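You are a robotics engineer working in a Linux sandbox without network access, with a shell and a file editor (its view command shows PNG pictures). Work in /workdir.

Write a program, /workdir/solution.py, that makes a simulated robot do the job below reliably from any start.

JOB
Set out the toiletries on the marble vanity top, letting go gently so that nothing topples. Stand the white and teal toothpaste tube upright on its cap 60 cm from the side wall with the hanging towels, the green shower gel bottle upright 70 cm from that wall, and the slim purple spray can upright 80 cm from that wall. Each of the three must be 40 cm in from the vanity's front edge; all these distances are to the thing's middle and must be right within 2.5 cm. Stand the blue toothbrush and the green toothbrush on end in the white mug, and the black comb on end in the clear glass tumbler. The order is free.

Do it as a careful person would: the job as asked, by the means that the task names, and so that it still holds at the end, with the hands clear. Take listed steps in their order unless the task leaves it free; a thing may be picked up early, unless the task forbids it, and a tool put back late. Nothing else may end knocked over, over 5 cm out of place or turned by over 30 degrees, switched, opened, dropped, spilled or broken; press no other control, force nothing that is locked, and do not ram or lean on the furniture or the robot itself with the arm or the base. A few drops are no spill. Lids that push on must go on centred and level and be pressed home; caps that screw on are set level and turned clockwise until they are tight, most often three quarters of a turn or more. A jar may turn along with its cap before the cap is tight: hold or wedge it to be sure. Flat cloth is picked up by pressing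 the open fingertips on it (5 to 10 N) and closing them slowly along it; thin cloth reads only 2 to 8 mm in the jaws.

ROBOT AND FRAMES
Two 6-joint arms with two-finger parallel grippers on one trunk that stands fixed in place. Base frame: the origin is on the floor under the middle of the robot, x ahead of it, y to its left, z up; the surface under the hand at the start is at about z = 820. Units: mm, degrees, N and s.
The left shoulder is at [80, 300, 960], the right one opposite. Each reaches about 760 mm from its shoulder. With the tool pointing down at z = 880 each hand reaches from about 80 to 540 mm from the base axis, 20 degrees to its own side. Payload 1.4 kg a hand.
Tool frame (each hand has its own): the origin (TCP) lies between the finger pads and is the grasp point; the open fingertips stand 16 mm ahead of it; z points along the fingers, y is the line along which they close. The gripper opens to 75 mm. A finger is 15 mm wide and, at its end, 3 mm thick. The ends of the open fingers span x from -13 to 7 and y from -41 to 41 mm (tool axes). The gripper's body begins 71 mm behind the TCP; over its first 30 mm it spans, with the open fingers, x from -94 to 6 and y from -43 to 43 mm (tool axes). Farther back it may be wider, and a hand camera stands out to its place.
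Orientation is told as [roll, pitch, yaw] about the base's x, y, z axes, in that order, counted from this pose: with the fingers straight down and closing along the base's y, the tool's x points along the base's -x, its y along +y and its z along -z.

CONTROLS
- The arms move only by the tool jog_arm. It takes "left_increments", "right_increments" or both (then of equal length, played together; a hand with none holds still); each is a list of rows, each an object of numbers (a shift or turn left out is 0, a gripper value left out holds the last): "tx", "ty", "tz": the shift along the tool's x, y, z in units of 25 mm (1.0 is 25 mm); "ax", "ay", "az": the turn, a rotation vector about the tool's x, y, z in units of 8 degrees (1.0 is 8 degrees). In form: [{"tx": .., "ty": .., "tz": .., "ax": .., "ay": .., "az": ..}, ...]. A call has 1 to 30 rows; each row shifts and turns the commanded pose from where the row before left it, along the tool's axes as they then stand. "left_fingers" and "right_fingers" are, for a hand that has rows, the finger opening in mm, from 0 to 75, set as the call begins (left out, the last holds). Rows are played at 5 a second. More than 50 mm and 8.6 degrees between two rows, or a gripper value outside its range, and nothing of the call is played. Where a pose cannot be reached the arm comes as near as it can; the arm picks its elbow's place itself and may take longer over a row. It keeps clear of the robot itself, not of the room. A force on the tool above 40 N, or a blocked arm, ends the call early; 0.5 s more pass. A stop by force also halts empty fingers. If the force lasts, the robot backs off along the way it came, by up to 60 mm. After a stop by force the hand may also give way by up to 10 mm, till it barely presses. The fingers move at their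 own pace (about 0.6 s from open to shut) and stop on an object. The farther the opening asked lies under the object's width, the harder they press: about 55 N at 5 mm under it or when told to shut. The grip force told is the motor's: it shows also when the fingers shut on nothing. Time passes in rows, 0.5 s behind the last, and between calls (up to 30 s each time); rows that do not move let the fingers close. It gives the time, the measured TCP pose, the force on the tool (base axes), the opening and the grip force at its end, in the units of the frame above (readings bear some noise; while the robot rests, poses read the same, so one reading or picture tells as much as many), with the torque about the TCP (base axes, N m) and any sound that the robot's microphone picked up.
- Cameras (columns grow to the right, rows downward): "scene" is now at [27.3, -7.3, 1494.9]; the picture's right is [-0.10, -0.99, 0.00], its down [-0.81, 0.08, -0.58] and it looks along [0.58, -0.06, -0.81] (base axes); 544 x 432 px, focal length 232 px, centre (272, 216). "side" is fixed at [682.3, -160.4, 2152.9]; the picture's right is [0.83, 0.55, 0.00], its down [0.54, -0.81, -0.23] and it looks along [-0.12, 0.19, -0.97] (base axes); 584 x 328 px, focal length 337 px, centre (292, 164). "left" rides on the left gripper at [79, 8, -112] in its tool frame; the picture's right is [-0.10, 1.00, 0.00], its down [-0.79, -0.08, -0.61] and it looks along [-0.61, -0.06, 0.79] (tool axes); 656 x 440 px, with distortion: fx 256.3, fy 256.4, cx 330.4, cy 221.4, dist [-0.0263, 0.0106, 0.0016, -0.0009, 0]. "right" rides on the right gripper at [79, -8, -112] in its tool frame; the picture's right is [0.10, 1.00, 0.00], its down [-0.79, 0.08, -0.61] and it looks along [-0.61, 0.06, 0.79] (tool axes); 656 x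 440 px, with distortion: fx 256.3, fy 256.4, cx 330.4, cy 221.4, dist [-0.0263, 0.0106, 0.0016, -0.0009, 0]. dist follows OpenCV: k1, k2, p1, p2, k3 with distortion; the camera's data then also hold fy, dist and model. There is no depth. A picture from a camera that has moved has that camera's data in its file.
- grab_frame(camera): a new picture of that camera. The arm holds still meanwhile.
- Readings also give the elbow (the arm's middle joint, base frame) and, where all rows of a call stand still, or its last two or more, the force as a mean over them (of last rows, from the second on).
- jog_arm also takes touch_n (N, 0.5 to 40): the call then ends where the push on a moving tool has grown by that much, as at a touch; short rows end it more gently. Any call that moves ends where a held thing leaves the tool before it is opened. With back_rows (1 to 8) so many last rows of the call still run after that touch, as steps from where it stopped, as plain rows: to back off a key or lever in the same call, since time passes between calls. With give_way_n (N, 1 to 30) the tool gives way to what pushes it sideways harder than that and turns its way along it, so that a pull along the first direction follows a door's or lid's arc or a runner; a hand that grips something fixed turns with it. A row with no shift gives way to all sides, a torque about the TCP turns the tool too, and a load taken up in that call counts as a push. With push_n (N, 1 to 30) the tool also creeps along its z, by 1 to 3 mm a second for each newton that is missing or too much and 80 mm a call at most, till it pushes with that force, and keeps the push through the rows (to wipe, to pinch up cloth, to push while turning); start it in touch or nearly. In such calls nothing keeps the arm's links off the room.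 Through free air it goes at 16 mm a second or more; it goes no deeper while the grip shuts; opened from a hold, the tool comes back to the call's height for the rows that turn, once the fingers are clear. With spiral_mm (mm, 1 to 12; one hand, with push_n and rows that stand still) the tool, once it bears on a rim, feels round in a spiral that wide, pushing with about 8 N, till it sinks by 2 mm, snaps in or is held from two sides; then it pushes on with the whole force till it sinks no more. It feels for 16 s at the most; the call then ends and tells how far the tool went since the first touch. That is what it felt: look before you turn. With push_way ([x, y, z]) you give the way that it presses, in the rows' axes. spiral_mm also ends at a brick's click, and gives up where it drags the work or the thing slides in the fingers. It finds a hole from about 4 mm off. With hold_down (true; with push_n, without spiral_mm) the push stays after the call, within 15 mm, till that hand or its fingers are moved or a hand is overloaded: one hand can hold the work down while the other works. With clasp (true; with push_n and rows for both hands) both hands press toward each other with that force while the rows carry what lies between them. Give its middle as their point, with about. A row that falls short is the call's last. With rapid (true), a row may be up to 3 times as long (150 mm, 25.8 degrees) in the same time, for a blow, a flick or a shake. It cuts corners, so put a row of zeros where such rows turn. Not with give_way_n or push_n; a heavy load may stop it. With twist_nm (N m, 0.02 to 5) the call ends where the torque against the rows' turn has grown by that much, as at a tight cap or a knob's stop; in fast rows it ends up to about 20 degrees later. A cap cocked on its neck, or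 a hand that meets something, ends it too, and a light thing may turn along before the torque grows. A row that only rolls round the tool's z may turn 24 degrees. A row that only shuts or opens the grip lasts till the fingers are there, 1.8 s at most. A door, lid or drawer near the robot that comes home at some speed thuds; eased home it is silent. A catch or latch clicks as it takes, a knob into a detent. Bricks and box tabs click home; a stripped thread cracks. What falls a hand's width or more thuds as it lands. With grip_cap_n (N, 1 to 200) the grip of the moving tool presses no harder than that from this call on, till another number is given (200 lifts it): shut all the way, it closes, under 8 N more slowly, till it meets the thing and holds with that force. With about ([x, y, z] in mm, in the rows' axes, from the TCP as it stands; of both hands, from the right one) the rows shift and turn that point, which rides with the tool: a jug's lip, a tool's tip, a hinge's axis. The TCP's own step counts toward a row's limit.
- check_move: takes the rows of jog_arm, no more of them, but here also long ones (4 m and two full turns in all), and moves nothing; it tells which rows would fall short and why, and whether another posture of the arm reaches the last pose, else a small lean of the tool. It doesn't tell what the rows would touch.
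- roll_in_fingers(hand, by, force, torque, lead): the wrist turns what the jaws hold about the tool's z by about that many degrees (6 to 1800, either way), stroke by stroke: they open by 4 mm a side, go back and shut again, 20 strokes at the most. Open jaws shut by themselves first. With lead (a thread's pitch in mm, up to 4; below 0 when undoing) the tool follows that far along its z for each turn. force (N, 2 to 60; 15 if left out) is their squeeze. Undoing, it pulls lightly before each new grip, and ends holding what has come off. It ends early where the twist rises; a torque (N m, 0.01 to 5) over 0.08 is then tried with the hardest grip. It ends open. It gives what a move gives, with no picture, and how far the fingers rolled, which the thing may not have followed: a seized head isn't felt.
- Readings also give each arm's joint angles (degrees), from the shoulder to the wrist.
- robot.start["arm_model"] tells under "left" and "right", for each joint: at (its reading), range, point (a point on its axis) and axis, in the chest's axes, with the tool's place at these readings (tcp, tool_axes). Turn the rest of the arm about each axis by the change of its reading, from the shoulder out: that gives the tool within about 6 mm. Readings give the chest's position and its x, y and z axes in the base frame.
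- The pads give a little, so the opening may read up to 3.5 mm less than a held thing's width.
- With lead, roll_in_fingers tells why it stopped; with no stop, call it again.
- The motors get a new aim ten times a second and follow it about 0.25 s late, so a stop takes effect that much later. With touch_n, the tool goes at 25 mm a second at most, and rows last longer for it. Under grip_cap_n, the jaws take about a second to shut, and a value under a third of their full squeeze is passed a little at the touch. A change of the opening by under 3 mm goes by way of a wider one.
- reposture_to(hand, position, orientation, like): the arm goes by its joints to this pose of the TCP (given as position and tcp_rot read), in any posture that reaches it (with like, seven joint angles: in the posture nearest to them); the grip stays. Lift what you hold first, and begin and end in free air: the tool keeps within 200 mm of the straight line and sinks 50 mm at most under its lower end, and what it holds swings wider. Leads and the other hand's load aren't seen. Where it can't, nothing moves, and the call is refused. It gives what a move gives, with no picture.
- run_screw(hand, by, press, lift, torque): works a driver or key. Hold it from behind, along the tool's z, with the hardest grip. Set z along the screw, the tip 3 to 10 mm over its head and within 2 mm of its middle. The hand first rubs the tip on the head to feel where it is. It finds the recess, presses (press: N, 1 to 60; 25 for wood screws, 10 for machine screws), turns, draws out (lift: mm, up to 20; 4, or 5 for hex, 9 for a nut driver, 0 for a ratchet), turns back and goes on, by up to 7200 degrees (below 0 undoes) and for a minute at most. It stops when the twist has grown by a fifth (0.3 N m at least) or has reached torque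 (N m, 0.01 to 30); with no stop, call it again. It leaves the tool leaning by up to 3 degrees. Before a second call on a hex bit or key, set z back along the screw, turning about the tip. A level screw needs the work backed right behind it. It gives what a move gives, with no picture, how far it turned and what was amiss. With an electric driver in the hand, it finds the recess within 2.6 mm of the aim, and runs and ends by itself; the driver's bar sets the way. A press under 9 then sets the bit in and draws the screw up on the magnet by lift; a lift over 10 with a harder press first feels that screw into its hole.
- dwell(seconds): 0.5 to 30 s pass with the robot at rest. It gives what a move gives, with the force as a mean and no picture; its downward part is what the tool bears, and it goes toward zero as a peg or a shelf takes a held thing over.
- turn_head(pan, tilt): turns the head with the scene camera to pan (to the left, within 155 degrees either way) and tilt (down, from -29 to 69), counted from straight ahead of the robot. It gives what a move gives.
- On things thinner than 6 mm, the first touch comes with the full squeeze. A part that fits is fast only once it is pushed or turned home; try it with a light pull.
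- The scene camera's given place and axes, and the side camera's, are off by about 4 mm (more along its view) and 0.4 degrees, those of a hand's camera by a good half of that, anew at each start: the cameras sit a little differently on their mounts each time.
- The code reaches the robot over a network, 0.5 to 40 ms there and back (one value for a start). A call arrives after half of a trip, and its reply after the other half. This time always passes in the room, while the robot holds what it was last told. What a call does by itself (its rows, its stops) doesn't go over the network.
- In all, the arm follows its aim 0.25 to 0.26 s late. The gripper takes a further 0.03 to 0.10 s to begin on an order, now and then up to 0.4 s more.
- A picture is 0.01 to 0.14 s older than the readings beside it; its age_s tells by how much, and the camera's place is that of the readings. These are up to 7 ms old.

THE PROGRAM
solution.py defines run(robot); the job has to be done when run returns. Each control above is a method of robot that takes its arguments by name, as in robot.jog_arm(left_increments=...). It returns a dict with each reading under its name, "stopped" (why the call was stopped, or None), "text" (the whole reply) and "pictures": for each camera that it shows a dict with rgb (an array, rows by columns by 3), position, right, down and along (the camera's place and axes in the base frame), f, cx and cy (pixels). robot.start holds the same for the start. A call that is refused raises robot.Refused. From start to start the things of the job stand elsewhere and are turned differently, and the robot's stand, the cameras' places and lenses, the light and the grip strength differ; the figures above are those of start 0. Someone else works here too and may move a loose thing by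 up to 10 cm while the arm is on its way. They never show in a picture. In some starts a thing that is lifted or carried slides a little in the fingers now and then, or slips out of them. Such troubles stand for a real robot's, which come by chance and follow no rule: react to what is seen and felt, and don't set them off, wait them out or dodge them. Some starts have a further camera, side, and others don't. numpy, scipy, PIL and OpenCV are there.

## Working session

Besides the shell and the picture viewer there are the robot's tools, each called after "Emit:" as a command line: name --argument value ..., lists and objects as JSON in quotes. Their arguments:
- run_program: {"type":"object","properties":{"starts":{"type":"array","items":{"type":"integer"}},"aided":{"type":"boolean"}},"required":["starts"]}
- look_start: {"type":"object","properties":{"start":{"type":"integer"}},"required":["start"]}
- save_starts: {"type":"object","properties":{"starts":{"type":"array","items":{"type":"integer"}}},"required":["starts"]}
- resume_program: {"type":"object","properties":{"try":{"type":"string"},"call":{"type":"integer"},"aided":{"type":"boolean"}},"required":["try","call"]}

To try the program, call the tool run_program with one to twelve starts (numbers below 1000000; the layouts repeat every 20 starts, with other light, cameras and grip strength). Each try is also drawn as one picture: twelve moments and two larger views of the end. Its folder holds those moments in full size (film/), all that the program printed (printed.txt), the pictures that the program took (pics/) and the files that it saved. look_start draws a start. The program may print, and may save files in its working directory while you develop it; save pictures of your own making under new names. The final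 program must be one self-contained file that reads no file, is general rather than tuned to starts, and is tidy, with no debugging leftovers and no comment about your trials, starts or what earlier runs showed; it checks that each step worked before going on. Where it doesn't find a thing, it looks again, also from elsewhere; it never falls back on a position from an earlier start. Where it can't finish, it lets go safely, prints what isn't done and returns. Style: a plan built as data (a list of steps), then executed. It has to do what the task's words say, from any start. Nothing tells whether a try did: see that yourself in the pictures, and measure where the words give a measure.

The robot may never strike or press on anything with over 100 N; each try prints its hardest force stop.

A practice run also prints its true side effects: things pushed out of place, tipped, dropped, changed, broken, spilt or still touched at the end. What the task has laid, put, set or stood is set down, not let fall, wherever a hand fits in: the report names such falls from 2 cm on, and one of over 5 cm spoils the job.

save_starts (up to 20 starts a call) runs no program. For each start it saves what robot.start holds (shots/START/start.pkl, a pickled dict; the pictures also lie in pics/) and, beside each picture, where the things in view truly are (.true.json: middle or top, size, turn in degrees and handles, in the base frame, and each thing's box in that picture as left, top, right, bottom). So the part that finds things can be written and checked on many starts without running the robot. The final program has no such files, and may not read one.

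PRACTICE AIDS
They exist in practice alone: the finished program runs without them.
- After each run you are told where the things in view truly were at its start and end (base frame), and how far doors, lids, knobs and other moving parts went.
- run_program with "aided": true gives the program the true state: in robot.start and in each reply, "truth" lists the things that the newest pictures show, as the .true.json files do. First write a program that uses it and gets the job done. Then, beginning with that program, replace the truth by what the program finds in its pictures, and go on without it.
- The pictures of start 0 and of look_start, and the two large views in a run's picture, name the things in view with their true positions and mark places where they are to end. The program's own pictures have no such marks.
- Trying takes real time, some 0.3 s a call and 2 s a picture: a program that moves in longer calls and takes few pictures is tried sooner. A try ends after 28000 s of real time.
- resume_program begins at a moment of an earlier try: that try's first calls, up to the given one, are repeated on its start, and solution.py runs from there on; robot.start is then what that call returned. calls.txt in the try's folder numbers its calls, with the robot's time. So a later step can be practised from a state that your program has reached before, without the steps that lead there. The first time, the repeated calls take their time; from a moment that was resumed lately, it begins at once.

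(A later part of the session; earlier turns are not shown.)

View /workdir/pics/a.png

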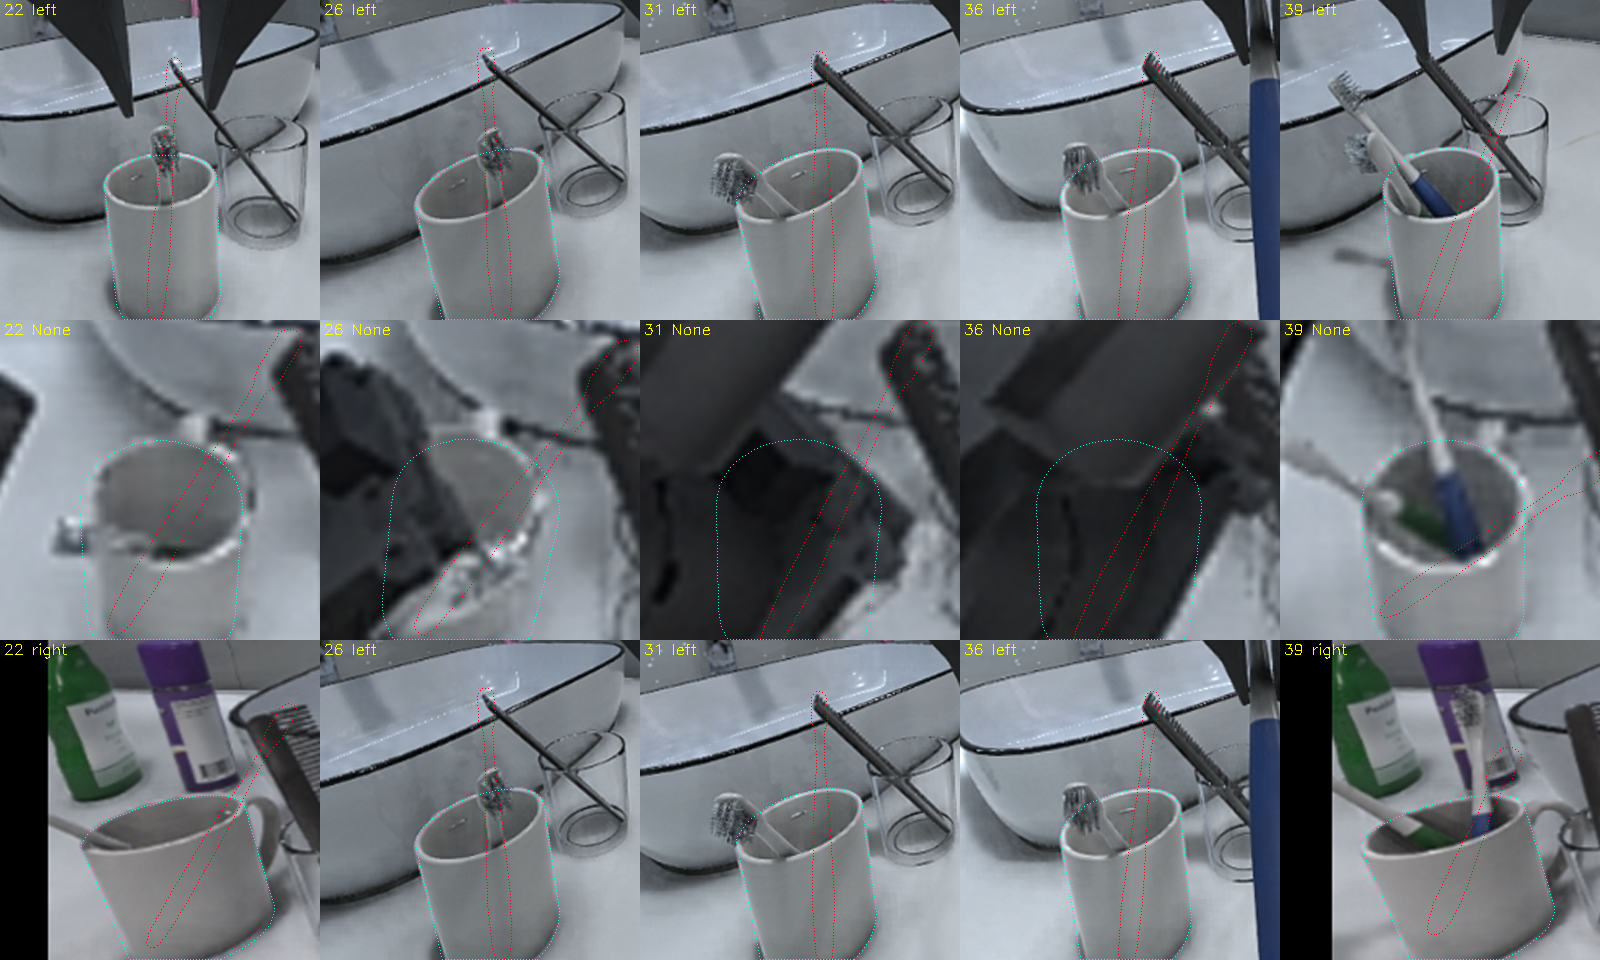

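```bash
cd /workdir; wc -l src/*.py dev/*.py; cat src/a_head.py src/b_arm.py
```

```text
   215 src/a_head.py
   226 src/b_arm.py
   146 src/c_view.py
    86 src/d_calib.py
   169 src/e_world.py
   366 src/f_fit.py
    31 src/f_z_eyes.py
   226 src/g_plan.py
   342 src/h_work.py
    41 dev/aided.py
    40 dev/armlib.py
     8 dev/build.py
    40 dev/calib0.py
    21 dev/calib1.py
    28 dev/edges0.py
    31 dev/hull.py
    22 dev/kin0.py
    57 dev/lib.py
    12 dev/listall.py
   132 dev/log.py
    48 dev/manh.py
    12 dev/mont.py
  1815 dev/sol.py
    12 dev/surveyonly.py
    33 dev/t_armerr.py
    20 dev/t_calib.py
    19 dev/t_cup.py
    14 dev/t_find.py
    16 dev/t_fits.py
     7 dev/t_lie.py
    10 dev/t_line.py
    14 dev/t_map.py
    31 dev/t_plan.py
     6 dev/t_room.py
    10 dev/t_tmp.py
    60 dev/truthlib.py
  4366 total
"""Sets out the toiletries on the vanity top.

The robot first measures the vanity and the errors of its own arms and head from the room's
straight edges. It then finds the things by fitting simple shapes to its pictures, orders the
steps of the job so that each can be reached, and does them one by one, looking again before
every grasp and after every release. Lengths are in mm, angles in degrees, and poses are 4 x 4
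matrices in the base frame.
"""
import heapq
import itertools
from collections import Counter
from contextlib import suppress
from copy import copy
from dataclasses import dataclass, field, replace
from functools import cache

import cv2
import numpy as np
from scipy.optimize import least_squares
from scipy.spatial.transform import Rotation


# ---------------------------------------------------------------- the job

@dataclass(frozen=True)
class Step:
    """Stand a thing at a measured spot, or on end in a cup."""
    thing: str
    from_wall: float = None
    from_edge: float = None
    cup: str = None


JOB = [
    Step("toothpaste tube", from_wall=600, from_edge=400),
    Step("spray can", from_wall=800, from_edge=400),
    Step("shower gel", from_wall=700, from_edge=400),
    Step("comb", cup="tumbler"),
    Step("green toothbrush", cup="mug"),
    Step("blue toothbrush", cup="mug"),
]
TOP = 820.0             # height of the vanity top
TOLERANCE = 25.0        # what the job allows at a measured spot


@dataclass(frozen=True)
class Shape:
    """A thing's looks, in its own frame: z runs from its foot to its head, x across its width."""
    profile: tuple          # (height, half width, half depth) from foot to head
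    colour: str = None
    paint: tuple = ()       # (from height, to height, share of the surface there that has the colour)
    borders: tuple = ()     # (height, 1 if the colour begins there or -1 if it ends)
    rings: tuple = ()       # (height, radius) of circles that show all round
    bristles: float = None  # the height from which it is speckled with bristles
    grips: tuple = ()       # heights at which it may be held
    force: float = 25.0     # grip force in N
    floor: float = 0.0      # of a cup: the height of its inner floor
    stands: bool = True
    either_end: bool = False
    boxy: bool = False

    @property
    def height(self):
        return self.profile[-1][0]

    @property
    def half(self):
        return np.max(self.profile, axis=0)[1:]

    @property
    def flat(self):
        return bool(self.half[0] > 1.1 * self.half[1])

    def section(self, height):
        """Half width and half depth at a height."""
        z, a, b = np.transpose(self.profile)
        return np.interp(height, z, a), np.interp(height, z, b)


def toothbrush(colour):
    return Shape(((0, 4, 3), (8, 6, 4.5), (35, 7.5, 5), (90, 5.5, 4.5), (130, 3, 2.5), (155, 3.5, 2.5),
                  (165, 6, 5), (186, 6, 5), (190, 3, 3)),
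                 colour, ((24, 92, 1.0),), ((24, 1), (92, -1)), bristles=164, grips=(112,), stands=False)


SHAPES = {
    "basin": Shape(((0, 145, 205), (130, 180, 245)), boxy=True),
    "shower gel": Shape(((0, 29, 18), (30, 34, 21), (75, 30, 19), (112, 33, 21), (135, 28, 18), (158, 18, 16), (160, 19, 19),
                         (184, 19, 19)),
                        "green", ((0, 14, 0.9), (14, 104, 0.2), (104, 158, 1.0)), ((1, 1), (159, -1)), grips=(100, 112), force=45),
    "spray can": Shape(((0, 23, 23), (162, 23, 23), (166, 20, 20)),
                       "purple", ((5, 17, 0.9), (17, 125, 0.2), (125, 166, 1.0)), ((5, 1), (166, -1)), grips=(90, 102, 112), force=45),
    "toothpaste tube": Shape(((0, 17, 17), (22, 17, 17), (26, 18, 18), (60, 21, 16), (110, 25, 9.5), (165, 28, 1.5)),
                             "teal", ((22, 38, 1.0), (38, 75, 0.15)), ((22, 1),), grips=(85, 100, 112)),
    "mug": Shape(((0, 37, 37), (5, 39, 39), (95, 39, 39)), rings=((95, 39), (95, 35)), floor=6),
    "handle": Shape(((0, 33, 33), (10, 33, 33)), rings=((0, 33), (0, 25), (10, 33), (10, 25))),
    "tumbler": Shape(((0, 33, 33), (92, 39, 39)), rings=((92, 38), (0, 33), (12, 30)), floor=12),
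    "nail brush": Shape(((0, 47, 18), (34, 47, 18)), "tan", ((0, 18, 0.3), (18, 34, 1.0)), boxy=True),
    "comb": Shape(((0, 20, 2), (175, 20, 2)), "black", ((0, 175, 0.8),), ((0, 1), (175, -1)), grips=(115,),
                  stands=False, either_end=True, boxy=True),
    "green toothbrush": toothbrush("green"),
    "blue toothbrush": toothbrush("blue"),
}
THINGS = [name for name in SHAPES if name != "handle"]
HUES = {"tan": 30, "green": 118, "teal": 183, "blue": 220, "purple": 266}


class Trouble(Exception):
    """Something did not go as planned; the message tells what was seen or felt."""


# ---------------------------------------------------------------- poses

def shift(x=0.0, y=0.0, z=0.0):
    x, y, z = np.broadcast_arrays(x, y, z)
    pose = np.tile(np.eye(4), x.shape + (1, 1))
    pose[..., :3, 3] = np.stack([x, y, z], -1)
    return pose


def turn(axis, degrees):
    angle = np.radians(degrees)
    i, j = {"x": (1, 2), "y": (2, 0), "z": (0, 1)}[axis]
    pose = np.tile(np.eye(4), np.shape(angle) + (1, 1))
    pose[..., i, i] = pose[..., j, j] = np.cos(angle)
    pose[..., j, i] = np.sin(angle)
    pose[..., i, j] = -np.sin(angle)
    return pose


def twist(vector):
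    """The pose that turns by a rotation vector given in degrees."""
    pose = np.tile(np.eye(4), np.shape(vector)[:-1] + (1, 1))
    pose[..., :3, :3] = Rotation.from_rotvec(vector, degrees=True).as_matrix()
    return pose


def turn_between(a, b):
    """The rotation vector from pose a to pose b, in a's axes."""
    return Rotation.from_matrix(np.swapaxes(a[..., :3, :3], -1, -2) @ b[..., :3, :3]).as_rotvec(degrees=True)


def place_of(pose):
    return pose[..., :3, 3]


def moved(pose, by):
    pose = np.array(pose)
    pose[..., :3, 3] += by
    return pose


def carry(pose, points):
    """Points given in a pose's frame, in the base frame."""
    return points @ np.swapaxes(pose[..., :3, :3], -1, -2) + pose[..., None, :3, 3]


def distance(a, b):
    return np.linalg.norm(place_of(a) - place_of(b), axis=-1)


def blend(a, b, shares):
    """Poses at the given shares of the straight way from a to b."""
    shares = np.asarray(shares, float)[:, None]
    return moved(a @ twist(shares * turn_between(a, b)), shares * (place_of(b) - place_of(a)))


def bearing(vector):
    return np.degrees(np.arctan2(vector[..., 1], vector[..., 0]))


def wrapped(degrees, period=360.0):
    return (degrees + period / 2) % period - period / 2


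def grid(*axes):
    """All combinations of the axes' values, one flat array for each axis."""
    return [values.ravel().astype(float) for values in np.meshgrid(*axes, indexing="ij")]


inverse = np.linalg.inv
DOWN = np.diag([-1.0, 1.0, -1.0, 1.0])
UP = np.array([0.0, 0.0, 1.0])


def pointing(yaw, pitch):
    """The tool's axes with the fingers toward yaw, dipped by pitch, and closing level."""
    return turn("z", yaw) @ turn("y", np.subtract(pitch, 90.0)) @ DOWN


def leaning_along(way):
    """The least turn that brings the z axis along a way."""
    axis = np.cross(UP, way)
    sine = np.linalg.norm(axis, axis=-1, keepdims=True) + 1e-9
    return twist(np.degrees(np.arctan2(sine, way[..., 2:])) * axis / sine)


def lean_of(pose):
    """Degrees between a thing's long axis and the vertical."""
    return np.degrees(np.arccos(np.clip(pose[..., 2, 2], -1, 1)))


def stands(pose):
    return lean_of(pose) < 50


def handle_of(mug):
    """The pose of the ring that a mug's handle is half of."""
    return mug @ shift(43, 5, 50) @ turn("x", 90)


def middle_of(name, pose):
    return place_of(pose) + pose[..., :3, 2] * SHAPES[name].height / 2


# ---------------------------------------------------------------- the arms

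UPPER_ARM, FOREARM, WRIST, ELBOW_BEND = 264.0, 252.24, 74.0, 13.76
TCP_FROM_WRIST = np.array([44.0, 0.0, 166.3])
JOINT_RANGE = np.array([[-140, 140], [-86, 116], [24, 173], [-86, 86], [-86, 86], [-115, 115]])
SAG = 0.08              # degrees that a joint yields to each N m of the arm's weight
MOST_LEAD = 90.0        # of the aim over the hand: enough to lift the heaviest thing
FINGERTIP = 16.0
FULLY_OPEN = 75.0


def block(xs, ys, zs):
    return np.stack(grid(xs, ys, zs), -1)


def filled(corners, spacing=14.0):
    """Points spread over the convex body with these corners."""
    shares = np.linspace(0, 1, 7)[:, None, None, None]
    points = (corners[:, None] * shares + corners[None] * (1 - shares)).reshape(-1, 3)
    first = np.unique(np.round(points / spacing), axis=0, return_index=True)[1]
    return np.vstack([corners, points[first]])


FINGER = np.vstack([block((-7, 4), (0, 3), (FINGERTIP,)), block((-93, 8), (0, 34), (-54, -70))])
PALM = block((-94, 8), (-48, 48), (-58, -105))
LENS = block((74, 103), (-22, 22), (-110, -138))
FINGER_POINTS = filled(FINGER, 22)
HAND_POINTS = np.vstack([filled(PALM, 40), filled(LENS, 30), block((10, 30, 50), (-8, 8), (-126,))])


def both_fingers(points, opening):
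    one = points + (0, opening / 2, 0)
    return one, one * (1, -1, 1)


def eased(start, end, pace):
    """The poses of a straight move, one for each row, that begins and ends gently."""
    count = int(max(distance(start, end) / pace, np.linalg.norm(turn_between(start, end)) / min(pace / 3, 7.5)))
    count += 3 if count else 1
    speed = np.minimum(np.minimum(np.arange(1, count + 1), np.arange(count, 0, -1)), 3)
    return blend(start, end, np.cumsum(speed) / speed.sum())


def in_steps(start, end):
    """The poses of a straight move, as few as the limits of a row allow."""
    count = int(max(distance(start, end) / 48, np.linalg.norm(turn_between(start, end)) / 8.3)) + 1
    return blend(start, end, np.arange(1, count + 1) / count)


class Arm:
    """One arm. Its methods take and give true poses: the readings, less the joints' errors."""

    def __init__(self, robot, side):
        self.robot, self.side = robot, side
        self.sign = 1 if side == "left" else -1
        self.base = np.array([60.0, 300.0 * self.sign, 960.0])
        self.offsets, self.sag, self.drift = np.zeros(6), SAG, np.zeros(3)
        self.mount_error = np.eye(4)
        self.reading = robot.start
        self.aim = self.read_pose()
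        self.mount = inverse(self.aim) @ camera_pose(robot.start["pictures"][side])
        self.rest = shift(235, 345 * self.sign, 1070) @ pointing(12 * self.sign, 58)

    def chain(self, joints):
        """The tool's pose, and the places of shoulder, elbow and wrist, at these joint angles."""
        q = np.moveaxis(joints, -1, 0)
        shoulder = shift(*self.base) @ turn("z", q[0]) @ shift(20)
        elbow = shoulder @ turn("y", q[1]) @ shift(z=UPPER_ARM)
        wrist = elbow @ turn("y", q[2] - ELBOW_BEND) @ shift(z=FOREARM)
        tool = (wrist @ turn("y", q[3] + ELBOW_BEND - 90) @ shift(WRIST) @ pointing(q[4], 0) @ turn("z", q[5])
                @ shift(*TCP_FROM_WRIST))
        return tool, np.stack([place_of(shoulder), place_of(elbow), place_of(wrist)], -2)

    def joints_for(self, tool):
        """Joint angles for tool poses, with the elbow up."""
        hub = place_of(tool) - tool[..., :3, :3] @ TCP_FROM_WRIST - self.base
        swing = bearing(hub)
        local = turn("z", -swing) @ tool
        pitch = np.arctan2(-local[..., 2, 2], local[..., 0, 2])
        yaw = np.degrees(np.arcsin(np.clip(local[..., 1, 2], -1, 1)))
        out = np.hypot(hub[..., 0], hub[..., 1]) - 20 - WRIST * np.cos(pitch)
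        up = hub[..., 2] + WRIST * np.sin(pitch)
        span = np.hypot(out, up) + 1e-6
        at_elbow = np.arccos(np.clip((UPPER_ARM**2 + FOREARM**2 - span**2) / (2 * UPPER_ARM * FOREARM), -1, 1))
        at_shoulder = np.arccos(np.clip((UPPER_ARM**2 + span**2 - FOREARM**2) / (2 * UPPER_ARM * span), -1, 1))
        lift = 90 - np.degrees(np.arctan2(up, out) + at_shoulder)
        bend = 180 - np.degrees(at_elbow) + ELBOW_BEND
        unrolled = np.swapaxes(turn("y", np.degrees(pitch)) @ pointing(yaw, 0), -1, -2) @ local
        return np.stack([swing, lift, bend, wrapped(np.degrees(pitch) + 90 - lift - bend), yaw,
                         bearing(unrolled[..., 0])], -1)

    def joint_errors(self, joints):
        """True less read joint angles: fixed offsets, and sag under the arm's own weight."""
        q = np.radians(np.moveaxis(joints, -1, 0))
        at_wrist = np.sin(q[1] + q[2] + q[3]) * (0.7 + 0.8 * np.cos(q[4]))
        at_elbow = at_wrist + 3.7 * np.sin(q[1] + q[2] - np.radians(ELBOW_BEND))
        at_shoulder = at_elbow + 6.7 * np.sin(q[1])
        none = np.zeros_like(at_wrist)
        return self.offsets + self.sag * np.stack([none, at_shoulder, at_elbow, none, none, none], -1)

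    def set_errors(self, offsets, sag):
        """The offsets turn the hand; in the middle of its reach they leave the fingertips where they are read."""
        middle = shift(400, self.base[1], 885) @ DOWN
        self.offsets, self.sag = offsets, sag
        self.drift = place_of(middle) - place_of(self.chain(self.joints_for(middle) + offsets)[0])

    def true_from_read(self, tool):
        joints = self.joints_for(tool)
        return moved(self.chain(joints + self.joint_errors(joints))[0], self.drift)

    def read_from_true(self, tool):
        joints = self.joints_for(moved(tool, -self.drift))
        return self.chain(joints - self.joint_errors(joints))[0]

    def leeway(self, tool):
        """Degrees left to the nearest end of a joint's range; below 0 where the pose is out of reach."""
        joints = self.joints_for(moved(tool, -self.drift))
        read = joints - self.joint_errors(joints)
        spare = np.minimum(read - JOINT_RANGE[:, 0], JOINT_RANGE[:, 1] - read).min(-1)
        return np.minimum(spare, joints[..., 2] - JOINT_RANGE[2, 0])

    def sees(self, tool, point):
        """Whether the hand's camera takes in a point, with the tool at a pose."""
        right, down, along = np.moveaxis(carry(inverse(tool @ self.mount), point[None])[..., 0, :], -1, 0)
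        return (np.abs(right) < 1.15 * along) & (np.abs(down) < 0.8 * along)

    def swing_to(self, point):
        return bearing(point - self.base)

    def read_pose(self):
        roll, pitch, yaw = self.reading[self.side + "_tcp_rot"]
        place = self.reading[self.side + "_position"]
        return shift(*place) @ turn("z", yaw) @ turn("y", pitch) @ turn("x", roll) @ DOWN

    @property
    def pose(self):
        return self.true_from_read(self.read_pose())

    @property
    def opening(self):
        return self.reading[self.side + "_finger_gap"]

    def within_reach(self, aims):
        """The aims, with those that lie past a joint's range drawn back to its end."""
        joints = self.joints_for(aims)
        allowed = np.clip(joints, JOINT_RANGE[:, 0] + 0.3, JOINT_RANGE[:, 1] - 0.3)
        return np.where((allowed != joints).any(-1)[:, None, None], self.chain(allowed)[0], aims)

    def play(self, aims, **options):
        """Sends the motors' aim through these poses, five a second."""
        aims = self.within_reach(np.array(aims))
        aims = np.concatenate([in_steps(a, b) for a, b in zip([self.aim, *aims], aims)])
        for first in range(0, len(aims), 30):
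            part = aims[first:first + 30]
            before = np.concatenate([[self.aim], part[:-1]])
            steps = np.hstack([place_of(inverse(before) @ part) / 25, turn_between(before, part) / 8])
            rows = [dict(zip(("tx", "ty", "tz", "ax", "ay", "az"), map(float, step))) for step in steps]
            try:
                self.reading = self.robot.jog_arm(**{self.side + "_increments": rows}, **options)
            except self.robot.Refused as refusal:
                raise Trouble(f"the {self.side} arm refused to move: {refusal}") from refusal
            self.aim = part[-1]
            short = [text for key, text in self.reading.items() if "out of reach" in key]
            if self.reading["stopped"] or short:
                self.aim = self.read_pose()
                raise Trouble(f"the {self.side} arm halted: {self.reading['stopped'] or short[0]}")

    def follow(self, path, loaded=False):
        """Moves along straight ways through the poses. Under load the aim keeps its lead on the sagging joints."""
        start = self.read_pose() if loaded else self.aim
        lead = self.joints_for(self.aim) - self.joints_for(start)
        poses, here = [], self.true_from_read(start)
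        for there in path:
            poses.extend(eased(here, there, 24 if loaded else 36))
            here = there
        self.play(self.chain(self.joints_for(self.read_from_true(np.array(poses))) + lead)[0])

    def aim_for(self, target, gain=1.0):
        """The aim, moved on by what the hand still lacks to be at a pose."""
        wanted, read = self.read_from_true(target), self.read_pose()
        return moved(self.aim @ twist(gain * turn_between(read, wanted)), gain * (place_of(wanted) - place_of(read)))

    def settle(self, target, within=2.0, pace=12):
        """Goes straight to a pose near by, pushing the aim past it until the soft joints have got there."""
        for attempt in range(5):
            if distance(self.pose, target) < within and np.linalg.norm(turn_between(self.pose, target)) < within / 2:
                return
            aim = self.aim_for(target)
            if attempt and distance(aim, self.read_pose()) > MOST_LEAD:
                break
            self.play(eased(self.aim, aim, pace))
        if distance(self.pose, target) > within + 10:
            raise Trouble(f"the {self.side} hand stays {distance(self.pose, target):.0f} mm short of its aim")

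    def lower(self, target, beyond):
        """Sinks to a pose and up to so far beyond it, till the hand no longer follows; tells whether it met something."""
        heights = [self.pose[2, 3]]
        while heights[-1] > target[2, 3] - beyond:
            above = heights[-1] - target[2, 3]
            self.play([moved(self.aim_for(moved(target, above * UP), 0.4), (-7 if above > 25 else -4) * UP)])
            heights.append(self.pose[2, 3])
            patience = 8 if heights[0] - heights[-1] < 3 else 5 if above > -2 else 3    # joints stick for a while
            if len(heights) > patience and heights[-1 - patience] - heights[-1] < 2.2:
                return True
        return False

    def relax(self):
        """Takes the aim back to where the hand is, so that it leans on nothing."""
        self.play(blend(self.aim, self.read_pose(), (0.5, 1)))

    def set_fingers(self, opening, force=200, rows=2):
        self.play([self.aim] * rows, grip_cap_n=force, **{self.side + "_fingers": float(min(opening, FULLY_OPEN))})

    def grasp(self, force, sinking=0.0):
        """Shuts the fingers; slanted fingers stay on the top only if the hand sinks meanwhile."""
        aims = blend(self.aim, moved(self.aim, -sinking * UP), np.minimum(np.arange(1, 8) / 2, 1))
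        self.play(aims, grip_cap_n=force, **{self.side + "_fingers": 0.0})

    def links(self, tool):
        """The arm with its tool at a pose, as capsules: (one end, other end, radius)."""
        shoulder, elbow, wrist = self.chain(self.joints_for(tool))[1]
        hub, palm, tip, lens = carry(tool, np.array([-TCP_FROM_WRIST, (-44, 0, -65), (0, 0, 0), (88, 0, -124)]))
        return [(shoulder, elbow, 55), (elbow, wrist, 45), (wrist, hub, 60), (hub, palm, 40), (palm, palm, 85),
                (palm, tip, 50), (hub, lens, 25)]
```

```bash
cd /workdir; cat src/e_world.py src/g_plan.py
```

```text
# ---------------------------------------------------------------- room to move

FAR_ENOUGH = 30.0       # greater gaps are not told apart
FREELY = 100.0          # the allowance for what is meant to be touched


def gap_to_capsule(points, a, b, radius):
    way = np.asarray(b - a)[..., None, :]
    points = points - a[..., None, :]
    share = np.clip((points * way).sum(-1) / ((way * way).sum(-1) + 1e-9), 0, 1)
    return np.linalg.norm(points - share[..., None] * way, axis=-1) - radius


def gap_to_thing(points, name, pose):
    """Distance of points from a thing, whose section is taken as a box with rounded corners."""
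    shape = SHAPES[name]
    x, y, z = np.moveaxis((points - place_of(pose)) @ pose[:3, :3], -1, 0)
    half_width, half_depth = shape.section(z)
    rounding = np.minimum(half_width, half_depth) * (0.6 if shape.boxy else 1)
    x, y = np.abs(x) - half_width + rounding, np.abs(y) - half_depth + rounding
    side = np.hypot(np.maximum(x, 0), np.maximum(y, 0)) - rounding
    end = np.abs(z - shape.height / 2) - shape.height / 2
    return np.hypot(np.maximum(side, 0), np.maximum(end, 0)) + np.minimum(np.maximum(side, end), 0)


def surface_of(name, spacing=22.0):
    """Points round a thing's sides, in its own frame."""
    shape = SHAPES[name]
    height, around = grid(np.linspace(0, shape.height, int(shape.height / spacing) + 2), np.arange(8) * np.pi / 4)
    a, b = shape.section(height)
    return np.stack([a * np.cos(around), b * np.sin(around), height], -1)


@dataclass
class World:
    """What is known of the vanity, and where the things on it are."""
    front: float
    left_wall: float
    right_wall: float
    things: dict = field(default_factory=dict)

    @property
    def corners(self):
        """Of the top: the near right one and the far left one."""
        return np.array([self.front + 5, self.right_wall + 30]), np.array([self.front + 600, self.left_wall - 30])

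    def with_thing(self, name, pose):
        """The world with a thing at a new pose; what stands in a cup goes with it."""
        along = {inner: moved(self.things[inner], place_of(pose) - place_of(self.things[name])) for inner in self.contents(name)}
        return replace(self, things={**self.things, **along, name: pose})

    def without(self, *names):
        return replace(self, things={name: pose for name, pose in self.things.items() if name not in names})

    def cup_of(self, name):
        """The name of the cup in which a thing stands, or None."""
        pose = self.things.get(name)
        if pose is not None and not SHAPES[name].stands and stands(pose):
            for cup, at in self.things.items():
                if SHAPES[cup].floor and distance(pose, at) < SHAPES[cup].half[0] + 5:
                    return cup
        return None

    def contents(self, cup):
        return [name for name in self.things if cup and self.cup_of(name) == cup]

    def spot(self, step):
        return np.array([self.front + step.from_edge, self.left_wall - step.from_wall, TOP])

    def clearance(self, arm, tools, opening, held=None, meeting=None, others=()):
        """For each tool pose, the least gap between the arm and anything else; below 0 if unreachable.

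        held is (name, pose in the tool's frame). meeting names what the fingers and the held thing
        may touch, with the mm to add to their gaps from it. others are capsules to keep clear of.
        """
        meeting = meeting or {}
        leeway = arm.leeway(tools)
        result = np.minimum(leeway, 0) - 100
        tools = tools[leeway > 0]
        if not len(tools):
            return result
        shoulder, elbow, wrist = np.moveaxis(arm.chain(arm.joints_for(tools))[1], -2, 0)
        tips = np.vstack(both_fingers(FINGER_POINTS, opening))
        if held:
            tips = np.vstack([tips, carry(held[1], surface_of(held[0]))])
        hand = carry(tools, np.vstack([tips, HAND_POINTS]))
        motors = carry(tools, np.array([(-44, 0, -130), -TCP_FROM_WRIST]))
        forearm = wrist[:, None] + np.linspace(0, 1, 5)[:, None] * (elbow - wrist)[:, None]
        points = np.concatenate([hand, motors, forearm], 1)
        radius = np.concatenate([np.zeros(hand.shape[1]), [32, 38, 45, 38, 38, 38, 55]])
        x, y, z = np.moveaxis(points, -1, 0).copy()
        at_tips = np.arange(len(radius)) < len(tips)
        gaps = np.maximum(z - TOP, self.front - x) + at_tips * meeting.get("top", 0)
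        gaps = np.minimum.reduce([gaps, self.left_wall - y, y - self.right_wall, np.maximum(x - 150, z - 900)])

        def keep_off(ends, thickness, gap_at, allowance=0):
            low, high = np.min(ends, 0) - thickness, np.max(ends, 0) + thickness
            reach = radius + FAR_ENOUGH
            near = (z < high[2] + reach) & (x > low[0] - reach) & (x < high[0] + reach)
            near &= (y > low[1] - reach) & (y < high[1] + reach)
            gaps[near] = np.minimum(gaps[near], gap_at(points[near]) + allowance * at_tips[near.nonzero()[1]])

        handle = {"handle": handle_of(self.things["mug"])} if "mug" in self.things else {}
        for name, pose in (self.things | handle).items():
            if not held or name != held[0]:
                keep_off(carry(pose, np.outer((0, SHAPES[name].height), UP)), SHAPES[name].half.max(),
                         lambda near: gap_to_thing(near, name, pose), meeting.get(name, 0))
        for a, b, thickness in others:
            keep_off([a, b], thickness, lambda near: gap_to_capsule(near, a, b, thickness))
        body = hand[:, len(tips):]
        result[leeway > 0] = np.minimum.reduce([(gaps - radius).min(1), gap_to_capsule(body, shoulder, elbow, 40).min(1),
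                                                gap_to_capsule(body, arm.base - 80 * UP, arm.base, 50).min(1)])
        return np.minimum(result, FAR_ENOUGH)


def find_path(world, arm, start, end, opening, upright, held, others):
    """Poses that lead from start to end by straight, clear ways, or None."""
    nodes = [start, end]
    for pose in (start, end):
        swing = arm.swing_to(place_of(pose))
        inward = -turn("z", swing)[:3, 0]
        for back, height, aside in itertools.product((0, 70, 150, 240), (0, 50, 130, 230), (0, -110, 110)):
            via = moved(pose, back * inward + height * UP + aside * np.cross(UP, inward))
            now = arm.swing_to(place_of(via))
            if not aside:
                nodes.append(via)
            if upright:
                nodes.append(shift(*place_of(via)) @ turn("z", now - bearing(pose[:3, 2])) @ moved(pose, -place_of(pose)))
            elif height > 50:
                nodes.extend(shift(*place_of(via)) @ pointing(now, pitch) for pitch in (20, 55))
    nodes = np.array(nodes)
    room = world.clearance(arm, nodes, opening, held, others=others)
    over_top = middle_of(held[0], nodes @ held[1])[:, 0] > world.front + 40 if held else True
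    for margin, allowed in ((22, over_top), (10, over_top), (6, True)):
        keep = (room > margin) & allowed | (np.arange(len(nodes)) < 2)
        path = shortest_path(nodes[keep], room[keep], margin,
                             lambda tools: world.clearance(arm, tools, opening, held, others=others))
        if path is not None:
            return path
    return None


def shortest_path(nodes, room, margin, clearance):
    """A* from the first node to the second, checking each way only when it is taken."""
    cosine = (np.einsum("aij,bij->ab", nodes[:, :3, :3], nodes[:, :3, :3]) - 1) / 2
    length = distance(nodes[:, None], nodes[None]) + 1.5 * np.degrees(np.arccos(np.clip(cosine, -1, 1)))
    queue, paths = [(0.0, 0.0, 0, None)], {}
    for _ in range(2500):
        if not queue:
            break
        _, cost, node, parent = heapq.heappop(queue)
        if node in paths:
            continue
        if parent is not None:
            shares = np.linspace(0, 1, int(length[parent, node] / 18) + 3)
            tools = blend(nodes[parent], nodes[node], shares)
            needed = np.minimum(margin, np.minimum(room[parent] - 3 + 0.15 * shares * length[parent, node],
                                                   room[node] - 3 + 0.15 * shares[::-1] * length[parent, node]))
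            if (clearance(tools) < np.maximum(needed, -50))[1:-1].any():
                continue
        paths[node] = [] if parent is None else paths[parent] + [nodes[node]]
        if node == 1:
            return paths[node]
        for other in set(range(len(nodes))) - set(paths):
            so_far = cost + length[node, other] + 40
            heapq.heappush(queue, (so_far + 1.3 * length[other, 1], so_far, other, node))
    return None


# ---------------------------------------------------------------- planning

STANDOFF = 100.0        # from how far back the hand goes straight in
LIFT = 40.0
ENOUGH_ROOM = 24.0


@dataclass
class Goals:
    """Where a thing may end: poses(world, arm, grip) gives the choice. cup names the cup that it goes in."""
    poses: object
    cup: str = None
    upright: bool = True

    @property
    def height_to_clear(self):
        return LIFT + (SHAPES[self.cup].height - SHAPES[self.cup].floor if self.cup else 0)


@dataclass
class Transfer:
    """One pick and place: the thing's pose before and after, and the tool's pose in the thing's frame."""
    thing: str
    arm: Arm
    start: np.ndarray
    grip: np.ndarray
    goals: Goals
    goal: np.ndarray
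    ease: float             # the merit of the pick alone
    merit: float


def standoff_from(pose):
    return STANDOFF if stands(pose) else STANDOFF / 2


def width_between_fingers(name, grip):
    shape = SHAPES[name]
    half_width, half_depth = shape.section(grip[..., 2, 3])
    across, through = np.abs(grip[..., 0, 1]) * half_width, np.abs(grip[..., 1, 1]) * half_depth
    return 2 * (across + through if shape.boxy else np.hypot(across, through))


def opening_for(name, grip, cup=None):
    """How far the fingers open round a thing; over a cup there is little room."""
    spare = 16 if cup else 32 if SHAPES[name].stands else 24
    return min(float(np.max(width_between_fingers(name, grip))) + spare, FULLY_OPEN)


def grips_on(name, pose, to_stand, most_cant):
    """Ways to hold a thing, and a penalty for each. What is to stand is held with the camera toward its foot."""
    shape = SHAPES[name]
    if stands(pose):
        height, dip, heading = grid(shape.grips, (8, 14, 22, 32), np.arange(0, 360, 7.5))
        grips = shift(z=height) @ pointing(heading, dip) @ shift(z=3)
        askew = np.abs(wrapped(heading, 90)) * shape.flat
        by_edges = (np.abs(wrapped(heading, 180)) > 45) * shape.flat
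        fits = (askew <= 15) & (width_between_fingers(name, grips) < 55)
        return grips[fits], (0.35 * askew + 8 * by_edges)[fits]
    heights = shape.grips if to_stand else np.array([0.25, 0.35, 0.45, 0.55]) * shape.height
    cants = [0] if shape.boxy else np.arange(-most_cant, most_cant + 1, 4)
    height, dip, cant, roll = grid(heights, np.arange(-24, 25, 8), cants, (0,) if to_stand else (0, 180))
    above_top = pose[2, 3] + pose[2, 2] * height - TOP
    grips = shift(z=height) @ pointing(bearing(-pose[2, :3]) + cant, dip) @ turn("z", roll)
    penalty = 0.2 * np.abs(dip) + 0.025 * cant**2 + 0.08 * np.abs(height - 0.45 * shape.height)
    return grips @ shift(z=np.minimum(above_top - FINGERTIP, 0)), penalty


def goals_at(place):
    """Stands a thing at a place, turned in any way."""
    def poses(world, arm, grip):
        return shift(*place) @ turn("z", arm.swing_to(place) + np.arange(-48, 49, 8) - bearing(grip[:3, 2]))
    return Goals(poses)


def goals_as(pose):
    return Goals(lambda world, arm, grip: pose[None], upright=bool(stands(pose)))


def goals_in(name, cup):
    """Stands a thing on a cup's floor, leaning toward the rim so that it has little way to fall."""
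    depth, inside = SHAPES[cup].height - SHAPES[cup].floor, SHAPES[cup].half[0] - 4

    def poses(world, arm, grip):
        feet = [0] + list(18 * np.exp(1j * np.pi / 3 * (np.arange(6) + 0.5))) * bool(world.contents(cup))
        foot, rim = (values.ravel() for values in np.meshgrid(feet, 21 * np.exp(1j * np.radians([0, -50, 50, -95, 95, 180]))))
        way = np.stack([(rim - foot).real, (rim - foot).imag, np.full(len(foot), depth)], -1)
        leaning = shift(foot.real, foot.imag) @ leaning_along(way) @ turn("z", -bearing(grip[:3, 2]))
        sides = carry(leaning, surface_of(name, 10))
        out = np.hypot(sides[..., 0], sides[..., 1]) + 7 * (sides[..., 2] < 15)
        fits = (np.where(sides[..., 2] < depth, out, 0).max(1) < inside - 3) & (lean_of(leaning) > 8)
        floor = place_of(world.things[cup]) + SHAPES[cup].floor * UP
        headings = arm.swing_to(floor) + np.arange(-75, 76, 15)
        return (shift(*floor) @ turn("z", headings)[:, None] @ leaning[fits]).reshape(-1, 4, 4)
    return Goals(poses, cup)


def goals_for(world, step):
    return goals_in(step.thing, step.cup) if step.cup else goals_at(world.spot(step))


def goals_aside(world, name):
    """Free places for a thing, the nearest first: to stand on, or to lie on turned another way."""
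    pose, others = world.things[name], world.without(name).things
    middle = middle_of(name, pose)
    x, y, angle = grid(world.front + np.array([70, 130, 200]), np.arange(-350, 551, 75),
                       [0] if SHAPES[name].stands else np.arange(-135, 136, 45))
    if SHAPES[name].stands:
        poses = shift(x, y, TOP)
    else:
        poses = shift(x, y, middle[2]) @ turn("z", angle) @ moved(pose, -middle)
    points = carry(poses, surface_of(name))
    room = np.min([gap_to_thing(points, other, at) for other, at in others.items()] + [points[..., 0] - world.front + 20], (0, 2))
    effort = np.hypot(x - middle[0], y - middle[1]) + 0.7 * np.abs(angle)
    chosen = [i for i in np.argsort(effort) if room[i] > 45 and effort[i] > 40]
    return [goals_at(place_of(poses[i])) if SHAPES[name].stands else goals_as(poses[i]) for i in chosen]


def wrist_strain(arm, tools):
    return 0.03 * np.abs(arm.joints_for(tools)[..., 4:]).sum(-1)


class Planner:
    """Chooses the order of the steps, and the arm, the grip and the goal pose for each.

    A bold planner makes do with less room and more slanted grips.
    """

    def __init__(self, arms, bold=False):
        self.arms, self.bold = arms, bold
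        self.least_room = 2.0 if bold else 6.0

    def room_along(self, world, arm, ways, opening, **options):
        """The least clearance along each way, or less where joints near their ends."""
        ways = np.stack(ways, -3)
        others = [link for other in self.arms if other is not arm for link in other.links(other.rest)]
        room = 5 + 2 * arm.leeway(ways).min(-1)
        for tools in np.moveaxis(ways, -3, 0):
            open_yet = room >= self.least_room
            room[open_yet] = np.minimum(room[open_yet], world.clearance(arm, tools[open_yet], opening, others=others, **options))
        return room

    def room_to_take(self, world, arm, name, pose, grips):
        tools = pose @ grips
        ways = [tools @ shift(z=-back) for back in np.linspace(0, standoff_from(pose), 5)] + [moved(tools, LIFT * UP)]
        meeting = {name: FREELY, "top": 0 if stands(pose) else FREELY}
        return self.room_along(world, arm, ways, opening_for(name, grips), meeting=meeting)

    def room_to_put(self, world, arm, name, grip, poses, goals):
        tools, rest = poses @ grip, world.without(name)
        down = [moved(tools, height * UP) for height in np.linspace(0, goals.height_to_clear, 6 if goals.cup else 2)]
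        away = [tools @ shift(z=-back) for back in np.linspace(0, standoff_from(poses[0]), 4)]
        meeting = {"top": FREELY, goals.cup: FREELY} | dict.fromkeys(rest.contents(goals.cup), 20 if self.bold else 8)
        return np.minimum(self.room_along(rest, arm, down, width_between_fingers(name, grip), held=(name, inverse(grip)), meeting=meeting),
                          self.room_along(rest, arm, away, opening_for(name, grip, goals.cup), meeting=meeting))

    def best_goal(self, world, arm, name, grip, goals):
        """The goal pose with the most room and the straightest wrist, and its merit; None if there is none."""
        poses = goals.poses(world.without(name), arm, grip)
        room = self.room_to_put(world, arm, name, grip, poses, goals) if len(poses) else np.zeros(0)
        poses, room = poses[room >= self.least_room], room[room >= self.least_room]
        if not len(poses):
            return None
        merit = np.minimum(room, ENOUGH_ROOM) - wrist_strain(arm, poses @ grip)
        if goals.cup:
            merit -= 0.2 * np.linalg.norm(place_of(poses)[:, :2] - place_of(world.things[goals.cup])[:2], axis=1)
        return poses[merit.argmax()], merit.max()

    def transfer(self, world, name, goals):
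        """The best way to bring a thing to one of the goals, or None."""
        flips = [np.eye(4)] + [shift(z=SHAPES[name].height) @ turn("x", 180)] * (SHAPES[name].either_end and goals.upright)
        found = []
        for arm, start in itertools.product(self.arms, world.things[name] @ np.array(flips)):
            grips, penalty = grips_on(name, start, goals.upright, 12 if goals.upright and not self.bold else 24)
            room = self.room_to_take(world, arm, name, start, grips)
            ease = np.minimum(room, ENOUGH_ROOM) - penalty - wrist_strain(arm, start @ grips)
            kinds, enough = set(), len(found) + 3
            for i in np.argsort(-ease):
                kind = (round(grips[i, 2, 3], -1), round(grips[i, 2, 2], 2), grips[i, 2, 0] > 0)
                if room[i] >= self.least_room and kind not in kinds and len(found) < enough and len(kinds) < 16:
                    kinds.add(kind)
                    if best := self.best_goal(world, arm, name, grips[i], goals):
                        merit = min(ease[i], best[1]) + 0.3 * (ease[i] + best[1])
                        found.append(Transfer(name, arm, start, grips[i], goals, best[0], ease[i], merit))
        return max(found, key=lambda transfer: transfer.merit, default=None)

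    def order(self, world, steps):
        """The transfers for as many of the steps as can be done directly, in the roomiest order."""
        best = {frozenset(): (np.inf, [], world)}
        for count in range(len(steps)):
            for done, (worst, plan, now) in [item for item in best.items() if len(item[0]) == count]:
                for step in steps:
                    if step not in done and (transfer := self.transfer(now, step.thing, goals_for(now, step))):
                        merit = min(worst, transfer.merit)
                        if merit > best.get(done | {step}, (-np.inf,))[0] + 0.5:
                            best[done | {step}] = merit, plan + [transfer], now.with_thing(step.thing, transfer.goal)
        return max(best.values(), key=lambda entry: (len(entry[1]), entry[0]))[1]

    def detour(self, world, steps, movable, better_than):
        """A transfer that sets a thing aside, or lays it another way, so that one of the steps gets easier; or None."""
        best = None
        choices = [[(name, goals) for goals in goals_aside(world, name)[:24]] for name in movable]
        for name, goals in filter(None, itertools.chain(*itertools.zip_longest(*choices))):
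            aside = self.transfer(world, name, goals)
            if aside and aside.ease > better_than:
                after = world.with_thing(name, aside.goal)
                direct = filter(None, (self.transfer(after, step.thing, goals_for(after, step)) for step in steps))
                ease = max((transfer.ease for transfer in direct), default=-np.inf)
                if min(ease, aside.ease) > better_than:
                    best, better_than = aside, min(ease, aside.ease) + 1
                    if ease > 12:
                        break
        return best

    def next_transfer(self, world, steps):
        """The transfer to do now. The standing things come first, as they crowd the others; then cup by cup."""
        for cup in dict.fromkeys(step.cup for step in steps):
            group = [step for step in steps if step.cup == cup]
            plan = self.order(world, group)
            choice = plan[0] if plan else None
            if not choice or choice.ease < 5:
                hard = [step for step in group if not choice or step.thing == choice.thing]
                choice = self.detour(world, hard, [step.thing for step in group], choice.ease + 6 if choice else -np.inf) or choice
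            if choice:
                return choice
        return None
```

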